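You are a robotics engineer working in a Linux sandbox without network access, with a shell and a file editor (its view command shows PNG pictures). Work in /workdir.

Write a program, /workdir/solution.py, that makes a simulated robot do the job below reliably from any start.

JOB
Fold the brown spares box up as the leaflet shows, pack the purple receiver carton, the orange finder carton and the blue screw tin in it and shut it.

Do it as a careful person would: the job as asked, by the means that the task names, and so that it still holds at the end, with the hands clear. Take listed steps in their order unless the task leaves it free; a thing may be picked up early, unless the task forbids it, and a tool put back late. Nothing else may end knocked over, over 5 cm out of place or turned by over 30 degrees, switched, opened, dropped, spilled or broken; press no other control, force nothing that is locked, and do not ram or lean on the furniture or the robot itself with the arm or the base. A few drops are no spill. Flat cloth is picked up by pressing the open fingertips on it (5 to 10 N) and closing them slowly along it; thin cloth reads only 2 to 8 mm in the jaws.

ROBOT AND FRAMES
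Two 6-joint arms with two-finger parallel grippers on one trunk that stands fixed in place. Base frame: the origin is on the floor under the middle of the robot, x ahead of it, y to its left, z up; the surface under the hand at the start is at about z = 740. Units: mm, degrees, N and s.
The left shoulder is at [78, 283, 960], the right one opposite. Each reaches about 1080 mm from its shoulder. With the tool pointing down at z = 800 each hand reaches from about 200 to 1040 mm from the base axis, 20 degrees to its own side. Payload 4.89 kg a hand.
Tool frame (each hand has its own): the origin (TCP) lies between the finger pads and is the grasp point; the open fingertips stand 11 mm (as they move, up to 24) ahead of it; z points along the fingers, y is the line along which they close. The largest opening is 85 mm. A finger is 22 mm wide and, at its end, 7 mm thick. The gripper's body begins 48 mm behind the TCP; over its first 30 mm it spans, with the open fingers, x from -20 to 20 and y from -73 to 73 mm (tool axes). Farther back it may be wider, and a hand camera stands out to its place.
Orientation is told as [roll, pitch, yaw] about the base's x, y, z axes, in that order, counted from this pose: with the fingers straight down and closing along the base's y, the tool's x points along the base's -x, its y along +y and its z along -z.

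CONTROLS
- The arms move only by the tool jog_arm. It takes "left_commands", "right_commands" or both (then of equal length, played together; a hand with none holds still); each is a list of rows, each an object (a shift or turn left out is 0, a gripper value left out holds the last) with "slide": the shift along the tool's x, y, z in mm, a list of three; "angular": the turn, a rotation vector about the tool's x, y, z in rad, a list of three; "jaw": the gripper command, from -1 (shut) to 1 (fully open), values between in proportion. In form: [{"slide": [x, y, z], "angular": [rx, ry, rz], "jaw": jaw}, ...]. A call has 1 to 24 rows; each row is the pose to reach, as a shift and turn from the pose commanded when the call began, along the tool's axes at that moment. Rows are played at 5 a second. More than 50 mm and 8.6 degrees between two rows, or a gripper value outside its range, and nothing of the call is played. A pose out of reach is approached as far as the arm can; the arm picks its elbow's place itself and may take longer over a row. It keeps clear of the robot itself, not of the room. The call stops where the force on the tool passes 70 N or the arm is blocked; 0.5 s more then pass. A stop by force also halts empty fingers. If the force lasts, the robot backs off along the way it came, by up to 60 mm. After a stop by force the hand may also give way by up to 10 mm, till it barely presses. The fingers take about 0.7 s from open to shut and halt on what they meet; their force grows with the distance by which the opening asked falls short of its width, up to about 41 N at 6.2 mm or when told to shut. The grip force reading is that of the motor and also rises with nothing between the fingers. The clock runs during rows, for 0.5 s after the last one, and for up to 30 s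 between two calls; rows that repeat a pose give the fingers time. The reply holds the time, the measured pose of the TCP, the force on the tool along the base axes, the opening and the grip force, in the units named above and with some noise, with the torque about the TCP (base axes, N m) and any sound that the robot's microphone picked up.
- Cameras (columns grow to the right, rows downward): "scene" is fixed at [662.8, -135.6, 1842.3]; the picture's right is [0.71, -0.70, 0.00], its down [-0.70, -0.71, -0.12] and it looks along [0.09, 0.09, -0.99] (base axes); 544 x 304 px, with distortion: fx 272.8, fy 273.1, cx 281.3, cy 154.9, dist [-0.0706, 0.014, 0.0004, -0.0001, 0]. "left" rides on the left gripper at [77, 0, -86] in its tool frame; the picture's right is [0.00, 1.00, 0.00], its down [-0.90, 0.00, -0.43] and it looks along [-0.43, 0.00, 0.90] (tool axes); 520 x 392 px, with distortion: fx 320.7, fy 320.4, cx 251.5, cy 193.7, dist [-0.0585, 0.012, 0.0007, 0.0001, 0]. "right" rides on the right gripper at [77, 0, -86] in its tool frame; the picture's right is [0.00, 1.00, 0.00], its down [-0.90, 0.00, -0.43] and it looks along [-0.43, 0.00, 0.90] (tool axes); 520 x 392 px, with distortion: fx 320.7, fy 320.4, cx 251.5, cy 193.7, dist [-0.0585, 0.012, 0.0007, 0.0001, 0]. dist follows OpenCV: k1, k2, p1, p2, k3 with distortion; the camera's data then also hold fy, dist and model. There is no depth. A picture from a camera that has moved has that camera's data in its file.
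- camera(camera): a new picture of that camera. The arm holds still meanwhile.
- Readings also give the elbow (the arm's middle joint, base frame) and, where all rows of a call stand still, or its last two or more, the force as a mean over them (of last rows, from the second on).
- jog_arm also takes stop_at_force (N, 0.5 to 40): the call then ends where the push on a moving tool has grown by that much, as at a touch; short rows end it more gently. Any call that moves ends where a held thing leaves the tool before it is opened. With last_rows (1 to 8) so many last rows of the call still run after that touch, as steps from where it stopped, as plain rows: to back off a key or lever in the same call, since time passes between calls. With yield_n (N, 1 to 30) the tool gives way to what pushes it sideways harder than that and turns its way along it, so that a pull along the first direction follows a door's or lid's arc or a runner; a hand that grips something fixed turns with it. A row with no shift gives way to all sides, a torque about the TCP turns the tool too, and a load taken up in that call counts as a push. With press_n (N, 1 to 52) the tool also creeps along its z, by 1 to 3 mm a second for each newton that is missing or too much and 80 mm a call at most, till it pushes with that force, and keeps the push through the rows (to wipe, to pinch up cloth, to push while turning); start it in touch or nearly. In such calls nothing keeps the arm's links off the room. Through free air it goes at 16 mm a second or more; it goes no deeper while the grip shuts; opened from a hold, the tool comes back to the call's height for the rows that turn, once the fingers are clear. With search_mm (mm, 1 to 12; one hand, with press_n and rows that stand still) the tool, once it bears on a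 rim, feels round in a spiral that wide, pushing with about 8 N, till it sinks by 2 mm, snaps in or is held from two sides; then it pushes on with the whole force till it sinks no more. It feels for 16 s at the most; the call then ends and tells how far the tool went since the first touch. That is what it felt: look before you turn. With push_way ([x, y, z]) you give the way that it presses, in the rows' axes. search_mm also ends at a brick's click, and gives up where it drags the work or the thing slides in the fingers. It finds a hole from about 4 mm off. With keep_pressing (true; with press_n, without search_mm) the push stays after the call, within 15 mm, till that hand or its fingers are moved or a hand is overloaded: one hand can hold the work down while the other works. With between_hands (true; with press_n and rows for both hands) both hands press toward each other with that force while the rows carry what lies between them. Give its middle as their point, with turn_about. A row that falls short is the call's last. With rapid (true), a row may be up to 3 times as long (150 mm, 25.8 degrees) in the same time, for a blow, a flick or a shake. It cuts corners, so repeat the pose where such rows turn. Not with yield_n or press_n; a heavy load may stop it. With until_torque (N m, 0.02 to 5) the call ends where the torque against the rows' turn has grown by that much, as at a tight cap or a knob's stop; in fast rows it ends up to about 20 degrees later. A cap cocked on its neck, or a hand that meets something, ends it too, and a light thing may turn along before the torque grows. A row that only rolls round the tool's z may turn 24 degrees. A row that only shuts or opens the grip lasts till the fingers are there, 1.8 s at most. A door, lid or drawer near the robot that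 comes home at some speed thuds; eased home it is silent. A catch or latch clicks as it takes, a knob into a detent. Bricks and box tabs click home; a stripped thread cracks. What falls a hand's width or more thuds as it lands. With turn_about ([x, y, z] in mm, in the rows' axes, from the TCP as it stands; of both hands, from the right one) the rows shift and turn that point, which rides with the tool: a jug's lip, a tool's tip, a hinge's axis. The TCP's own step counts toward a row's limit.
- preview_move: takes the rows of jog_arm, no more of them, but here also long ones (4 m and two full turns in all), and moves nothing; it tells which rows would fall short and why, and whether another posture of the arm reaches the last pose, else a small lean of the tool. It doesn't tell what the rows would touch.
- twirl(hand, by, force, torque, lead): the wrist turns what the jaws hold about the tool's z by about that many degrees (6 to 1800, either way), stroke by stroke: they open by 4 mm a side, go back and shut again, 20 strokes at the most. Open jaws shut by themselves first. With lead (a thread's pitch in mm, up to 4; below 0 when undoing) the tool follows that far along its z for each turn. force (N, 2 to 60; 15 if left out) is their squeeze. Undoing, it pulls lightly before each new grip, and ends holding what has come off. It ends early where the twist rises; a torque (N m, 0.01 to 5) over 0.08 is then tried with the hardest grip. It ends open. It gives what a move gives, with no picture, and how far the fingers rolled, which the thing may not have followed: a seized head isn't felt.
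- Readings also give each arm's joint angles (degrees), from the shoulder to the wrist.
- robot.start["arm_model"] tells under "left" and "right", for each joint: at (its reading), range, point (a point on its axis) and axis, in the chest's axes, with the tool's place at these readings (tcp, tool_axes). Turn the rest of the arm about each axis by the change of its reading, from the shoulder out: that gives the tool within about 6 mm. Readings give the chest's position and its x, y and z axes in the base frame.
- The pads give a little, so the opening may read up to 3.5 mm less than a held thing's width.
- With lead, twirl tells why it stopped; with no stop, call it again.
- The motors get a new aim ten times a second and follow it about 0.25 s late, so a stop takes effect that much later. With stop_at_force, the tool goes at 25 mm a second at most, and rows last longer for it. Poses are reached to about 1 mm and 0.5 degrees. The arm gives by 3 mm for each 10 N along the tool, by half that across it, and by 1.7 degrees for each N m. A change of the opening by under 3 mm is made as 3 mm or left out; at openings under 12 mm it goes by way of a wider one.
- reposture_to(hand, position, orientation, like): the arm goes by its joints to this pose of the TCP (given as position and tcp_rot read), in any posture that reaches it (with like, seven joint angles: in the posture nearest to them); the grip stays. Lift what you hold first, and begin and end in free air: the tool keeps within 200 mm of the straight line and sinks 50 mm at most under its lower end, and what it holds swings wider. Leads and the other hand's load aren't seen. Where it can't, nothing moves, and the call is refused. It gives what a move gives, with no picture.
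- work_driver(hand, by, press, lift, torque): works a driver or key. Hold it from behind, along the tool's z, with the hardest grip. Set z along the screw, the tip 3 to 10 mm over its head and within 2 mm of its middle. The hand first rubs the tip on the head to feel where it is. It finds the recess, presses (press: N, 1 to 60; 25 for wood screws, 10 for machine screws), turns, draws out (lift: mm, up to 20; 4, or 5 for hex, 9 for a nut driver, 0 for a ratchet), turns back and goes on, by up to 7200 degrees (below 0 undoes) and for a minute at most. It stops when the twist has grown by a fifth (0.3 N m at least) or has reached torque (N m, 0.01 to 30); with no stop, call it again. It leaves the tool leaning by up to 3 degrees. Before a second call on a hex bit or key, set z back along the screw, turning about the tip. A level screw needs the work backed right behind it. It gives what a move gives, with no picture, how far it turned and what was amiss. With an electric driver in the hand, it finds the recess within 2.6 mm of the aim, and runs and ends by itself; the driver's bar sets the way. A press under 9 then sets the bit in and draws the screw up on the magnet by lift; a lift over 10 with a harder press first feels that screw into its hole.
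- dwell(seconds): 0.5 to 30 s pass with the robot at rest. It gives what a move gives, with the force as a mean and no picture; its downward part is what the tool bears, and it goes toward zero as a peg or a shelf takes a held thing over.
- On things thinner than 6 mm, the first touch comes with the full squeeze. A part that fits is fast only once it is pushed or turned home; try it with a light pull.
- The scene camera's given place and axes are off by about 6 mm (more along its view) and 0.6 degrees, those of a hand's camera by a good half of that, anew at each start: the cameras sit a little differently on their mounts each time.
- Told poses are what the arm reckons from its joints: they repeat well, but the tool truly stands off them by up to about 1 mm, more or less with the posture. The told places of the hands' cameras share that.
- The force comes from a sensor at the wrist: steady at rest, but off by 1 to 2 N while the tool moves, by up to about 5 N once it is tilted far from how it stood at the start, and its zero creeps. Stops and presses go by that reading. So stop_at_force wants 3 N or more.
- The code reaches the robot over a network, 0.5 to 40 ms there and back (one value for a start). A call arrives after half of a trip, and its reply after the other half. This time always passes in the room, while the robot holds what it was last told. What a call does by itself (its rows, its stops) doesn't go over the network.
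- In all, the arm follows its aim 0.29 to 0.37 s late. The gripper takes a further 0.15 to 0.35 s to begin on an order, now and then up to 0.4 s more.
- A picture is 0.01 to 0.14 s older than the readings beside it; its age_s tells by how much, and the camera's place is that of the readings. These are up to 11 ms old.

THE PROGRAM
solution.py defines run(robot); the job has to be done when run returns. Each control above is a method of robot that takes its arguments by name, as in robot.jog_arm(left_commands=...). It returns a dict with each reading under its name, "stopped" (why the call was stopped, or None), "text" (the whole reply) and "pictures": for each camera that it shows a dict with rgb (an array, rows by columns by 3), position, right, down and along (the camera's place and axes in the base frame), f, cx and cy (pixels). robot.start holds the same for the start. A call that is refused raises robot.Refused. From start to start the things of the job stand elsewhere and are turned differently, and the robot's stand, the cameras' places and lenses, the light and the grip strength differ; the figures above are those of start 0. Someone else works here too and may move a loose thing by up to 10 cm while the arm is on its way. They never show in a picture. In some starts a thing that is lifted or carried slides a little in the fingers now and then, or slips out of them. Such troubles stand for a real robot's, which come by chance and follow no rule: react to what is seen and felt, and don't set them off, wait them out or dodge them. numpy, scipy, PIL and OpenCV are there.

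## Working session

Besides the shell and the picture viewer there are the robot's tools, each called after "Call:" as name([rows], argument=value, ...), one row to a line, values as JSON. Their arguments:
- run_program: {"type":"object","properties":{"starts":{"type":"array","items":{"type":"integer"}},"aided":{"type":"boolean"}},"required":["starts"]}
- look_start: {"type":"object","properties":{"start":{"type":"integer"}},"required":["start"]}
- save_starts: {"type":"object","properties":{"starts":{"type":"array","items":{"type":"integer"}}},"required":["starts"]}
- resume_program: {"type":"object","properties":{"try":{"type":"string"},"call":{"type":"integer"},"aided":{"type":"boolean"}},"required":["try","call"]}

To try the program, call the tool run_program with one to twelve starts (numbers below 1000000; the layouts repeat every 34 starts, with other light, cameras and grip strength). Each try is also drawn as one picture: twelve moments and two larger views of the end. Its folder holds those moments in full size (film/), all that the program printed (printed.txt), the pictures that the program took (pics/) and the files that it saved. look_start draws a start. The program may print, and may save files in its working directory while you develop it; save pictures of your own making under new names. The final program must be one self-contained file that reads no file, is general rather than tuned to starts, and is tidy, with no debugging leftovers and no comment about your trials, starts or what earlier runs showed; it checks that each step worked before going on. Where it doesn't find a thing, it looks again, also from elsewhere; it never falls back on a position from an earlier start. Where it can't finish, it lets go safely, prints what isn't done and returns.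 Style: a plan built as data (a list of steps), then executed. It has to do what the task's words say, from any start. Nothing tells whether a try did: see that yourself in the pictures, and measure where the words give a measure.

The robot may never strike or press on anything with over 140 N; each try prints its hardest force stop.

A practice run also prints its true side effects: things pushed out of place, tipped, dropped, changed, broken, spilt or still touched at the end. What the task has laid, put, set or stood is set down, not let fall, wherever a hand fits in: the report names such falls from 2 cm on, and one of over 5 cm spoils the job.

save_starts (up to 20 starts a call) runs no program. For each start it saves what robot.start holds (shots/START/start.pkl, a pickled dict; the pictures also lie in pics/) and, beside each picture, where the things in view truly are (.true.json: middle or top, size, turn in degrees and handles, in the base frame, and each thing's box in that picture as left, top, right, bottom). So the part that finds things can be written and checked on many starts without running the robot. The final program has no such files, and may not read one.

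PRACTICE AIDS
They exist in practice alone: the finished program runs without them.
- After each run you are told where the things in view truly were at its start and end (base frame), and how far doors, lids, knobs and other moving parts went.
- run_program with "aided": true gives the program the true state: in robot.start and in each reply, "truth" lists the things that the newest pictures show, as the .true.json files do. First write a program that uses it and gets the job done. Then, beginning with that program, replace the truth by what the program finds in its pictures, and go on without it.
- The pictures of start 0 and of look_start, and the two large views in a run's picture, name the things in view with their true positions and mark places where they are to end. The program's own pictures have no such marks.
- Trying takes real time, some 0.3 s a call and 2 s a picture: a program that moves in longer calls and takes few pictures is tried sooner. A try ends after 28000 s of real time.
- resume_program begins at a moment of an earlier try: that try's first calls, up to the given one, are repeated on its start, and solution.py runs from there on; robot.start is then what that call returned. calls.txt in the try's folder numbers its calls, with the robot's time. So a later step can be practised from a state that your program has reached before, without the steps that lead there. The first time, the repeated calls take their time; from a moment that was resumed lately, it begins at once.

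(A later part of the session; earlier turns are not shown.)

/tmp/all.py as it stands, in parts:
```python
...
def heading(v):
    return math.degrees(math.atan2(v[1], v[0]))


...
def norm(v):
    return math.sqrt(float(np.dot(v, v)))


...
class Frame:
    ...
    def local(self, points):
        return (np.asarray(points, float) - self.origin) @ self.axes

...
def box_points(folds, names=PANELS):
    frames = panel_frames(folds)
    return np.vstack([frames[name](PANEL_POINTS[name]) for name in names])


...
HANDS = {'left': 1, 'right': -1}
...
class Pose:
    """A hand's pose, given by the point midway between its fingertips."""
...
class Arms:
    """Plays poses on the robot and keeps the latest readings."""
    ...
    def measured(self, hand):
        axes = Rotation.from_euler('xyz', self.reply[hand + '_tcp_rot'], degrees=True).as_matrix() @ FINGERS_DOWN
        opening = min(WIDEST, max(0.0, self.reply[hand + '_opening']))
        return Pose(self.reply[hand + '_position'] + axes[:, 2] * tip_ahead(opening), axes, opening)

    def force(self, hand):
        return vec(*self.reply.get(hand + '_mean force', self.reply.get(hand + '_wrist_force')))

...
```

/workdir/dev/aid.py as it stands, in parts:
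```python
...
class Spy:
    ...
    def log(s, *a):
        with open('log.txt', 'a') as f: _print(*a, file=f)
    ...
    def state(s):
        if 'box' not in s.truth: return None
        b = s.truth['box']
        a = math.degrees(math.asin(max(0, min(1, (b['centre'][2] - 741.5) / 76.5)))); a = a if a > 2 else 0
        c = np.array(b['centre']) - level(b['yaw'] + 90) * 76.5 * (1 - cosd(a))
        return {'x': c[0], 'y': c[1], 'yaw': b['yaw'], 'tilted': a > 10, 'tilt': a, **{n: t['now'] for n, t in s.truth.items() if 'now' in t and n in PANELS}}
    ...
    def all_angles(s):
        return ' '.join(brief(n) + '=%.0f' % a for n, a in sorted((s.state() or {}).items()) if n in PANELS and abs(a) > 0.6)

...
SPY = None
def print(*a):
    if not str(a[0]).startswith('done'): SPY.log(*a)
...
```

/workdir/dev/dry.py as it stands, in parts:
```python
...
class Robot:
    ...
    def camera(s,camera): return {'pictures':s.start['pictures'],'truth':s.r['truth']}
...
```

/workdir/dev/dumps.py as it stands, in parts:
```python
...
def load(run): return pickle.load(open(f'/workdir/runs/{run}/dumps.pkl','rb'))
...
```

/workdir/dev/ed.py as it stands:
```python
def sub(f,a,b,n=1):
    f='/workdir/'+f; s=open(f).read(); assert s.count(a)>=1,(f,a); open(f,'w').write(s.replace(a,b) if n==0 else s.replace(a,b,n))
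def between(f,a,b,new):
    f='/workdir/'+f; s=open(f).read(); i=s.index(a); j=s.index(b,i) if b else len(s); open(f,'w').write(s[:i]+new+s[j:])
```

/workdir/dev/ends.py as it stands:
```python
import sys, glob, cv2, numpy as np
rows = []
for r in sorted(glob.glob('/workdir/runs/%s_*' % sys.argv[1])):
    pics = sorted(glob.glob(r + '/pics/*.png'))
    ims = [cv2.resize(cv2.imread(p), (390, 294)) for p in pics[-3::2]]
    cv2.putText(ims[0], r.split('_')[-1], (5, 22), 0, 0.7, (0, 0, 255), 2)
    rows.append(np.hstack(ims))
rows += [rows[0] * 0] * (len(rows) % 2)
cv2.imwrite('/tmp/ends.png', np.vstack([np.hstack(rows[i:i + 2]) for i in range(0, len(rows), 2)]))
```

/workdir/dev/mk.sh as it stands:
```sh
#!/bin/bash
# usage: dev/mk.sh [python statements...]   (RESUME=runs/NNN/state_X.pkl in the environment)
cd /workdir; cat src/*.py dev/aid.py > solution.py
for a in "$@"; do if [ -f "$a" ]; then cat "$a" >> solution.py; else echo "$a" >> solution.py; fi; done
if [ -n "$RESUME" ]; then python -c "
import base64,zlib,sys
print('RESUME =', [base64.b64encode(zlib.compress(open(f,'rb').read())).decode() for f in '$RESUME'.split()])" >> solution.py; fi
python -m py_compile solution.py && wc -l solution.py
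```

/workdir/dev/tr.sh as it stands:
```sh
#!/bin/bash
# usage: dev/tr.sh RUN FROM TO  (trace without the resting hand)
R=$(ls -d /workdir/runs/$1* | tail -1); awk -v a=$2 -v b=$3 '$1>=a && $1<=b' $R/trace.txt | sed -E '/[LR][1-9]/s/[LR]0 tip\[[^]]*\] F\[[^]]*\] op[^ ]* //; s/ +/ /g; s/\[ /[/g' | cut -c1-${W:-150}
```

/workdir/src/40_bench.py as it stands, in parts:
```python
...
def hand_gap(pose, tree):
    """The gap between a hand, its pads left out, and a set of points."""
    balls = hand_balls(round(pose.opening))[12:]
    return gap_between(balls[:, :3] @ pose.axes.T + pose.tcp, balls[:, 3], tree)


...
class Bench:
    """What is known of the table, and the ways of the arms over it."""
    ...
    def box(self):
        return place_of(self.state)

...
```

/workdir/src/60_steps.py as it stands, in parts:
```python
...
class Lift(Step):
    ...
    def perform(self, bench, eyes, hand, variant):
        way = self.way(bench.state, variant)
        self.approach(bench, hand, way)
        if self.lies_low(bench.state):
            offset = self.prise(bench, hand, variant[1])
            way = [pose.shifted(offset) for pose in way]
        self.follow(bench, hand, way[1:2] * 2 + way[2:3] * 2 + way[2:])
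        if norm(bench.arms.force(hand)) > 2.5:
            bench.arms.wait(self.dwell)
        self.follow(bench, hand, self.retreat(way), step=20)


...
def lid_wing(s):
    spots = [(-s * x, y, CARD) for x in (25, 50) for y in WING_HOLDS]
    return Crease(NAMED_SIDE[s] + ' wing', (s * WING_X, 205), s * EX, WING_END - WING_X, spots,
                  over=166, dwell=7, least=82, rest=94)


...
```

```bash
cd /workdir && cat > /tmp/p.py <<'EOF'
def run(robot):
    global SPY
    s = SPY = Spy(robot); b = Bench(s)
    for cam in ('scene', 'left', 'right'):
        s.camera(camera=cam)
    true = s.state(); b.state.update({k: v for k, v in true.items() if k in b.state}); b.state['tilted'] = True
    s.log(s.all_angles(), true['x'], true['y'], true['yaw'], true['tilt'])
    for h in HANDS:
        p = b.arms.measured(h); loc = Pose(b.box.local(p.tip), b.box.axes.T @ p.axes, p.opening)
        s.log(h, loc.tip, 'z', loc.axes[:, 2] * 10, 'x', loc.axes[:, 0] * 10, 'lean', math.degrees(math.acos(-loc.axes[2, 2])), 'dir', heading(-loc.axes[:, 2]),
              'gaps', [round(hand_gap(loc, cKDTree(box_points({**b.state, 'right wing': a}, ['right wing']))), 1) for a in (97, 90, 80, 66)], b.arms.force(h) @ b.box.axes)
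    pickle.dump((true, {h: (b.arms.measured(h).tip, b.arms.measured(h).axes) for h in HANDS}), open('poses.pkl', 'wb'))
EOF
dev/mk.sh /tmp/p.py
```

```text
2130 solution.py
```

Call:
resume_program(try="080_start363", call=297, aided=true)

```text
start 363: the program ran to its end; ended at 740 s after 3 calls; force stops 0; side effects: pz box lid is still touched; picture: runs/082_start363/film.png
truly, at the start (base frame, mm): brown spares box middle [782.0, -72.0, 741.0], turned 177.0 degrees; purple receiver carton middle [744.0, 363.0, 749.0], turned 78.0 degrees; brown spares box inside top [782.0, -73.0, 743.0], turned 177.0 degrees; orange finder carton middle [888.0, 357.0, 749.0], turned 124.0 degrees; blue screw tin middle [683.0, -418.0, 749.0], turned 156.0 degrees; brown spares box right lid wing middle [670.0, -264.0, 741.0], turned to 0.0 degrees (shut 90.0, open 0.0); brown spares box right back ear middle [666.0, -165.0, 741.0], turned to 0.0 degrees (shut 90.0, open 0.0); brown spares box lid middle [770.0, -267.0, 741.0], turned to 0.0 degrees (shut 90.0, open 0.0); brown spares box lid flap middle [765.0, -358.0, 741.0], turned to 0.0 degrees (shut 90.0, open 0.0); brown spares box back wall middle [776.0, -172.0, 741.0], turned to -0.0 degrees (shut 90.0, open 0.0); brown spares box right side middle [672.0, -65.0, 741.0], turned to 0.0 degrees (shut 90.0, open 0.0); brown spares box right front ear middle [678.0, 37.0, 741.0], turned to -0.0 degrees (shut 90.0, open 0.0); brown spares box left lid wing middle [870.0, -277.0, 741.0], turned to 0.0 degrees (shut 90.0, open 0.0); brown spares box inner wall middle [792.0, 83.0, 741.0], turned to 0.0 degrees (shut 90.0, open 0.0)
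truly, at the end (base frame, mm): brown spares box middle [723.0, -1.0, 793.0], turned -167.0 degrees; purple receiver carton middle [744.0, 363.0, 749.0], turned 78.0 degrees; brown spares box inside top [724.0, -3.0, 793.0], turned -167.0 degrees; orange finder carton middle [888.0, 357.0, 749.0], turned 124.0 degrees; blue screw tin middle [683.0, -418.0, 749.0], turned 156.0 degrees; brown spares box right lid wing middle [681.0, -195.0, 760.0], turned to 83.1 degrees (shut 90.0, open 0.0); brown spares box lid middle [763.0, -173.0, 741.0], turned to 0.1 degrees (shut 90.0, open 0.0); brown spares box right back ear middle [681.0, -85.0, 760.0], turned to 85.1 degrees (shut 90.0, open 0.0); brown spares box back wall middle [742.0, -80.0, 741.0], turned to 41.7 degrees (shut 90.0, open 0.0); brown spares box lid flap middle [781.0, -253.0, 758.0], turned to 57.0 degrees (shut 90.0, open 0.0); brown spares box left back ear middle [798.0, -58.0, 760.0], turned to 86.1 degrees (shut 90.0, open 0.0); brown spares box right side middle [642.0, -36.0, 811.0], turned to 89.0 degrees (shut 90.0, open 0.0); brown spares box left lid wing middle [861.0, -154.0, 742.0], turned to 0.3 degrees (shut 90.0, open 0.0); brown spares box left side middle [811.0, 3.0, 811.0], turned to 89.9 degrees (shut 90.0, open 0.0); brown spares box wall top middle [718.0, 21.0, 878.0], turned to 85.7 degrees (shut 90.0, open 0.0); brown spares box inner wall middle [715.0, 34.0, 858.0], turned to 93.4 degrees (shut 90.0, open 0.0)
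truly, parts that move: brown spares box right lid wing turns from 90 (shut) to 0 (open) degrees: 0 at the start, 0 to 163.2 on the way, 83.1 at the end; brown spares box right back ear turns from 90 (shut) to 0 (open) degrees: 0 at the start, -58.8 to 157.2 on the way, 85.1 at the end; brown spares box lid turns from 90 (shut) to 0 (open) degrees: 0 at the start, -0.1 to 0.1 on the way, 0.1 at the end; brown spares box lid flap turns from 90 (shut) to 0 (open) degrees: 0 at the start, 0 to 108.4 on the way, 57 at the end; brown spares box back wall turns from 90 (shut) to 0 (open) degrees: -0 at the start, -0.9 to 73.2 on the way, 41.7 at the end; brown spares box right side turns from 90 (shut) to 0 (open) degrees: 0 at the start, 0 to 154.6 on the way, 89 at the end; brown spares box right front ear turns from 90 (shut) to 0 (open) degrees: -0 at the start, -58.8 to 158.6 on the way, 89.6 at the end; brown spares box left lid wing turns from 90 (shut) to 0 (open) degrees: 0 at the start, 0 to 0.3 on the way, 0.3 at the end
```

```bash
cd /workdir && cp old/final_v1.py solution.py; cat $(ls -d runs/082* | tail -1)/log.txt
```

```text
back=42 flap=57 inner=93 lbe=86 ls=90 rbe=85 rfe=90 rs=89 rw=83 top=86 718.5163976196231 18.420615540485258 -167.0 42.31472795241528
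left [ 49.1 180.1   8.2] z [-0.1  5.2 -8.5] x [-0.1 -8.5 -5.2] lean 31.51722636197227 dir -88.79541939450648 gaps [7.3, 9.7, 14.2, 21.1] [ 2.6 -1.9 49.1]
right [ -2.2 173.6 264.9] z [-1.8  1.7 -9.7] x [-7.1  6.7  2.4] lean 14.10034741806874 dir -42.88952287073521 gaps [264.5, 265.2, 267.5, 272.7] [ 0.3 -0.1  0.7]
```

```bash
cd /workdir && sed -n '272,287p' runs/080_start363/calls.txt | cut -c1-40 | tr '\n' ';'; echo; W=150 dev/tr.sh 081 272 287; python - <<'EOF'
import json, pickle, numpy as np, math
true, poses = pickle.load(open('/workdir/runs/082_start363/poses.pkl', 'rb'))
d = json.load(open('/workdir/runs/080_start363/pics/329_left.json'))
p = np.array(d['position']) - (true['x'], true['y'], 740); a = math.radians(true['yaw'])
print('camera in box frame', p[0]*math.cos(a)+p[1]*math.sin(a), -p[0]*math.sin(a)+p[1]*math.cos(a), p[2])
EOF
grep -hoE "[lr]w [0-9]+/[0-9]+ [0-9.]+s" runs/06[5-9]*/log.txt runs/07[0-4]*/log.txt | grep -v "w 90/" | awk '{split($2,a,"/"); print a[1]-a[2]}' | sort -n | uniq -c | tr '\n' ';'; echo; grep -hoE "> (True|False) [lr]w=[0-9]+$" runs/06[0-9]*/log.txt runs/07[0-4]*/log.txt | sed 's/[lr]w=//' | sort | uniq -c | tr '\n' ';'
```

```text
272 677.0 s camera;273 679.6 s jog_arm;274 680.6 s jog_arm;275 682.1 s jog_arm;276 683.5 s jog_arm;277 685.0 s jog_arm;278 686.0 s jog_arm;279 687.0 s jog_arm;280 688.0 s jog_arm;281 690.5 s jog_arm;282 691.9 s jog_arm;283 697.1 s jog_arm;284 700.1 s jog_arm;285 704.1 s jog_arm;286 704.9 s jog_arm;287 705.0 s camera;
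273 686s L6 tip[140.3 204.9 79.6] F[-1.1 -0.5 -0.6] op0.0/18 
274 687s L2 tip[127.1 204.2 11.7] F[-0.7 -0.2 0.1] op0.0/18 
275 688s L4 tip[126.4 204.3 3.5] F[-1.6 0.2 0.3] op0.0/12 stop_=3 STOP 
276 690s L4 tip[139.8 205.3 0.5] F[-1.3 -0.9 2.9] op0.0/18 
277 691s L3 tip[133.8 205.6 0.6] F[3.4 -1.9 3.1] op0.0/12 
278 692s L2 tip[133.8 205.6 0.6] F[9.7 -2. 3.9] op0.0/13 
279 693s L2 tip[133.8 205.6 0.7] F[15.9 -1.8 4.4] op0.0/12 
280 694s L2 tip[133.7 205.6 0.7] F[19.1 -4.7 5.9] op0.0/13 
281 696s L9 tip[126.3 205.8 23.6] F[25.4 -5.6 10.5] op0.0/12 rw=35
282 699s L3 tip[145. 206.1 19.6] F[-0.9 -0.9 -0.5] op0.0/18 rw=13
283 704s L23 tip[65.5 205.6 10.2] F[1.9 -1.5 2.1] op0.0/12 rw=163
284 711s L0 tip[65.3 205.6 10. ] F[1.4 0. 1.8] op0.0/12 R0 tip[-46.4 226.7 7.9] F[6.3 -1.7 49. ] op0.0/12 secon=7 
285 714s L12 tip[133.3 205.3 79.5] F[-1.2 -0.3 -0.8] op0.0/17 rw=97
286 718s L12 tip[5.8 169.9 165.2] F[-0.2 -0.1 0.4] op0.0/18 
287 718s L1 tip[6. 170.4 165. ] F[-0.2 -0.4 0.1] op0.0/18 
camera in box frame 35.92756645657873 206.22418406332946 290.0999999999999
      1 -3;      2 -2;      1 -1;     18 0;     18 1;      2 2;
      4 > True 95;     13 > True 96;     23 > True 97;     16 > True 98;      1 > True 99;
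```

```bash
cd /workdir && cat > /tmp/e.py <<'EOF'
from ed import *
sub('src/60_steps.py', """        if norm(bench.arms.force(hand)) > 2.5:
            bench.arms.wait(self.dwell)
""", """        bench.arms.wait(self.dwell)
""")
sub('src/60_steps.py', "over=166, dwell=7, least=82, rest=94", "over=166, dwell=7, least=90, rest=96")
EOF
PYTHONPATH=dev python /tmp/e.py; cat > /tmp/p.py <<'EOF'
_wait, skipped = Arms.wait, []
def wait(self, seconds):
    if seconds == 7 and not skipped: return skipped.append(1)
    _wait(self, seconds)
Arms.wait = wait
EOF
RESUME=runs/081_start363/state_261.pkl dev/mk.sh "OVERRIDE=False" /tmp/p.py
# how often a pause was skipped in the unaided tries
for r in runs/078* runs/079* runs/080*; do echo -n "$(grep -c dwell $r/calls.txt) "; done
```

```text
2124 solution.py
9 9 9 9 9 9 9 9 9 9 9 9 9 9 16 9 9 9 
```

Call:
resume_program(try="081_start363", call=261, aided=true)

```text
start 363: the program ran to its end; ended at 1009 s after 153 calls; force stops 0; side effects: none; picture: runs/083_start363/film.png
truly, at the start (base frame, mm): brown spares box middle [782.0, -72.0, 741.0], turned 177.0 degrees; purple receiver carton middle [744.0, 363.0, 749.0], turned 78.0 degrees; brown spares box inside top [782.0, -73.0, 743.0], turned 177.0 degrees; orange finder carton middle [888.0, 357.0, 749.0], turned 124.0 degrees; blue screw tin middle [683.0, -418.0, 749.0], turned 156.0 degrees; brown spares box right lid wing middle [670.0, -264.0, 741.0], turned to 0.0 degrees (shut 90.0, open 0.0); brown spares box right back ear middle [666.0, -165.0, 741.0], turned to 0.0 degrees (shut 90.0, open 0.0); brown spares box lid middle [770.0, -267.0, 741.0], turned to 0.0 degrees (shut 90.0, open 0.0); brown spares box lid flap middle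 [765.0, -358.0, 741.0], turned to 0.0 degrees (shut 90.0, open 0.0); brown spares box back wall middle [776.0, -172.0, 741.0], turned to -0.0 degrees (shut 90.0, open 0.0); brown spares box right side middle [672.0, -65.0, 741.0], turned to 0.0 degrees (shut 90.0, open 0.0); brown spares box right front ear middle [678.0, 37.0, 741.0], turned to -0.0 degrees (shut 90.0, open 0.0); brown spares box left lid wing middle [870.0, -277.0, 741.0], turned to 0.0 degrees (shut 90.0, open 0.0); brown spares box inner wall middle [792.0, 83.0, 741.0], turned to 0.0 degrees (shut 90.0, open 0.0)
truly, at the end (base frame, mm): brown spares box middle [721.0, 19.0, 741.0], turned -168.0 degrees; purple receiver carton middle [755.0, 39.0, 752.0], turned 12.0 degrees; brown spares box inside top [722.0, 17.0, 743.0], turned -168.0 degrees; orange finder carton middle [682.0, 23.0, 752.0], turned 12.0 degrees; brown spares box right lid wing middle [646.0, -2.0, 770.0], turned to 101.4 degrees (shut 90.0, open 0.0); brown spares box right side middle [637.0, 0.0, 766.0], turned to 89.7 degrees (shut 90.0, open 0.0); brown spares box wall top middle [705.0, 91.0, 790.0], turned to 88.2 degrees (shut 90.0, open 0.0); brown spares box lid middle [723.0, 12.0, 788.0], turned to 93.6 degrees (shut 90.0, open 0.0); brown spares box lid flap middle [707.0, 83.0, 767.0], turned to 86.1 degrees (shut 90.0, open 0.0); brown spares box inner wall middle [706.0, 87.0, 766.0], turned to 90.9 degrees (shut 90.0, open 0.0); brown spares box front wall middle [705.0, 94.0, 766.0], turned to 89.4 degrees (shut 90.0, open 0.0); brown spares box right back ear middle [679.0, -66.0, 766.0], turned to 89.4 degrees (shut 90.0, open 0.0); brown spares box back wall middle [738.0, -57.0, 766.0], turned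 to 87.5 degrees (shut 90.0, open 0.0); brown spares box left lid wing middle [800.0, 32.0, 770.0], turned to 97.8 degrees (shut 90.0, open 0.0); brown spares box left side middle [806.0, 38.0, 766.0], turned to 90.1 degrees (shut 90.0, open 0.0); brown spares box left back ear middle [795.0, -40.0, 765.0], turned to 89.4 degrees (shut 90.0, open 0.0)
truly, parts that move: brown spares box right lid wing turns from 90 (shut) to 0 (open) degrees: 0 at the start, 0 to 170.2 on the way, 101.4 at the end; brown spares box right back ear turns from 90 (shut) to 0 (open) degrees: 0 at the start, -59.5 to 158.6 on the way, 89.4 at the end; brown spares box lid turns from 90 (shut) to 0 (open) degrees: 0 at the start, -0.5 to 93.6 on the way, 93.6 at the end; brown spares box lid flap turns from 90 (shut) to 0 (open) degrees: 0 at the start, 0 to 108.9 on the way, 86.1 at the end; brown spares box back wall turns from 90 (shut) to 0 (open) degrees: -0 at the start, -0.1 to 90.5 on the way, 87.5 at the end; brown spares box right side turns from 90 (shut) to 0 (open) degrees: 0 at the start, 0 to 154.8 on the way, 89.7 at the end; brown spares box right front ear turns from 90 (shut) to 0 (open) degrees: -0 at the start, -59.6 to 156.4 on the way, 89.6 at the end; brown spares box left lid wing turns from 90 (shut) to 0 (open) degrees: 0 at the start, 0 to 165.8 on the way, 97.8 at the end
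```

```bash
cd /workdir && cat src/*.py > solution.py; cut -c1-150 $(ls -d runs/083* | tail -1)/log.txt | grep -v "item#"
```

```text
[261 650s] fold the right wing up ('left', (10, 1), ((-50, 235, 3.0), 30, 120, 1))
  see#0 l ok d=(-1.6 0.9 -0.8) 1.0s 
  see#1 l ok d=(-2.4 0.6 -0.7) rw 85/83 3.7s 
  -> False rw=83
[287 707s] fold the right wing up ('left', (10, 1), ((-50, 235, 3.0), 30, 120, 1))
  see#2 l ok d=(-2.4 1.0 -0.5) rw 100/102 3.7s 
  -> True rw=102
[294 740s] fold the left wing up ('right', (10, -1), ((50, 170, 3.0), 30, 270, 1))
  see#3 r ok d=(-2.0 -0.5 -0.4) 0.7s 
  see#4 r ok d=(-2.5 -0.1 -0.5) lw 99/98 3.7s 
  -> True lw=98
[319 810s] set the box on its floor ('left', (0, 18, 1, -1), None)
  see#5 l ok d=(-0.7 0.0 -0.4) 0.9s 
  see#6 l ok d=(-1.8 -1.3 -0.7) back 39/39 2.0s 
  -> True tilted=0 back=39
[334 842s] pack the purple receiver carton ('left', (0, 1, -1), None)
  see#8 l ok d=(-1.8 -1.4 -0.7) 0.3s 
  -> True 
[348 867s] pack the orange finder carton ('left', (0, 1, -1), None)
  see#10 l ok d=(-1.7 -1.2 -0.7) 0.4s 
  -> True 
[363 896s] pack the blue screw tin ('right', (0, 1, 1), None)
  see#12 r ok d=(-2.0 -2.4 -0.7) 0.2s 
  -> True 
[379 927s] shut the lid ('right', (0, 1), ((0, -74.5, 51), 45, 270, 1))
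  see#13 r ok d=(-1.3 -1.1 -0.6) 0.4s 
  see#14 r ok d=(-1.0 -1.4 0.3) back 87/88 lid 96/94 flap 57/86 rw 90/101 lw 90/98 2.8s 
  -> True back=88 lid=94 flap=86 lw=98 rw=101
The box is folded, packed and shut.
end: 414 calls 1009s cpu 27s back=88 flap=86 front=89 inner=91 lbe=89 lfe=90 ls=90 lw=98 lid=94 rbe=89 rfe=90 rs=90 rw=101 top=88
```

```bash
cd /workdir && cat src/*.py > solution.py && python -m py_compile solution.py && cp solution.py old/final_v2.py && diff old/final_v1.py solution.py; ls runs | grep -oE "start[0-9]+" | sort -u | grep -E "start(367|370|371|372|357|397)$"; python dev/ends.py 080
```

```text
1301,1302c1301
<         if norm(bench.arms.force(hand)) > 2.5:
<             bench.arms.wait(self.dwell)
---
>         bench.arms.wait(self.dwell)
1370c1369
<                   over=166, dwell=7, least=82, rest=94)
---
>                   over=166, dwell=7, least=90, rest=96)
```

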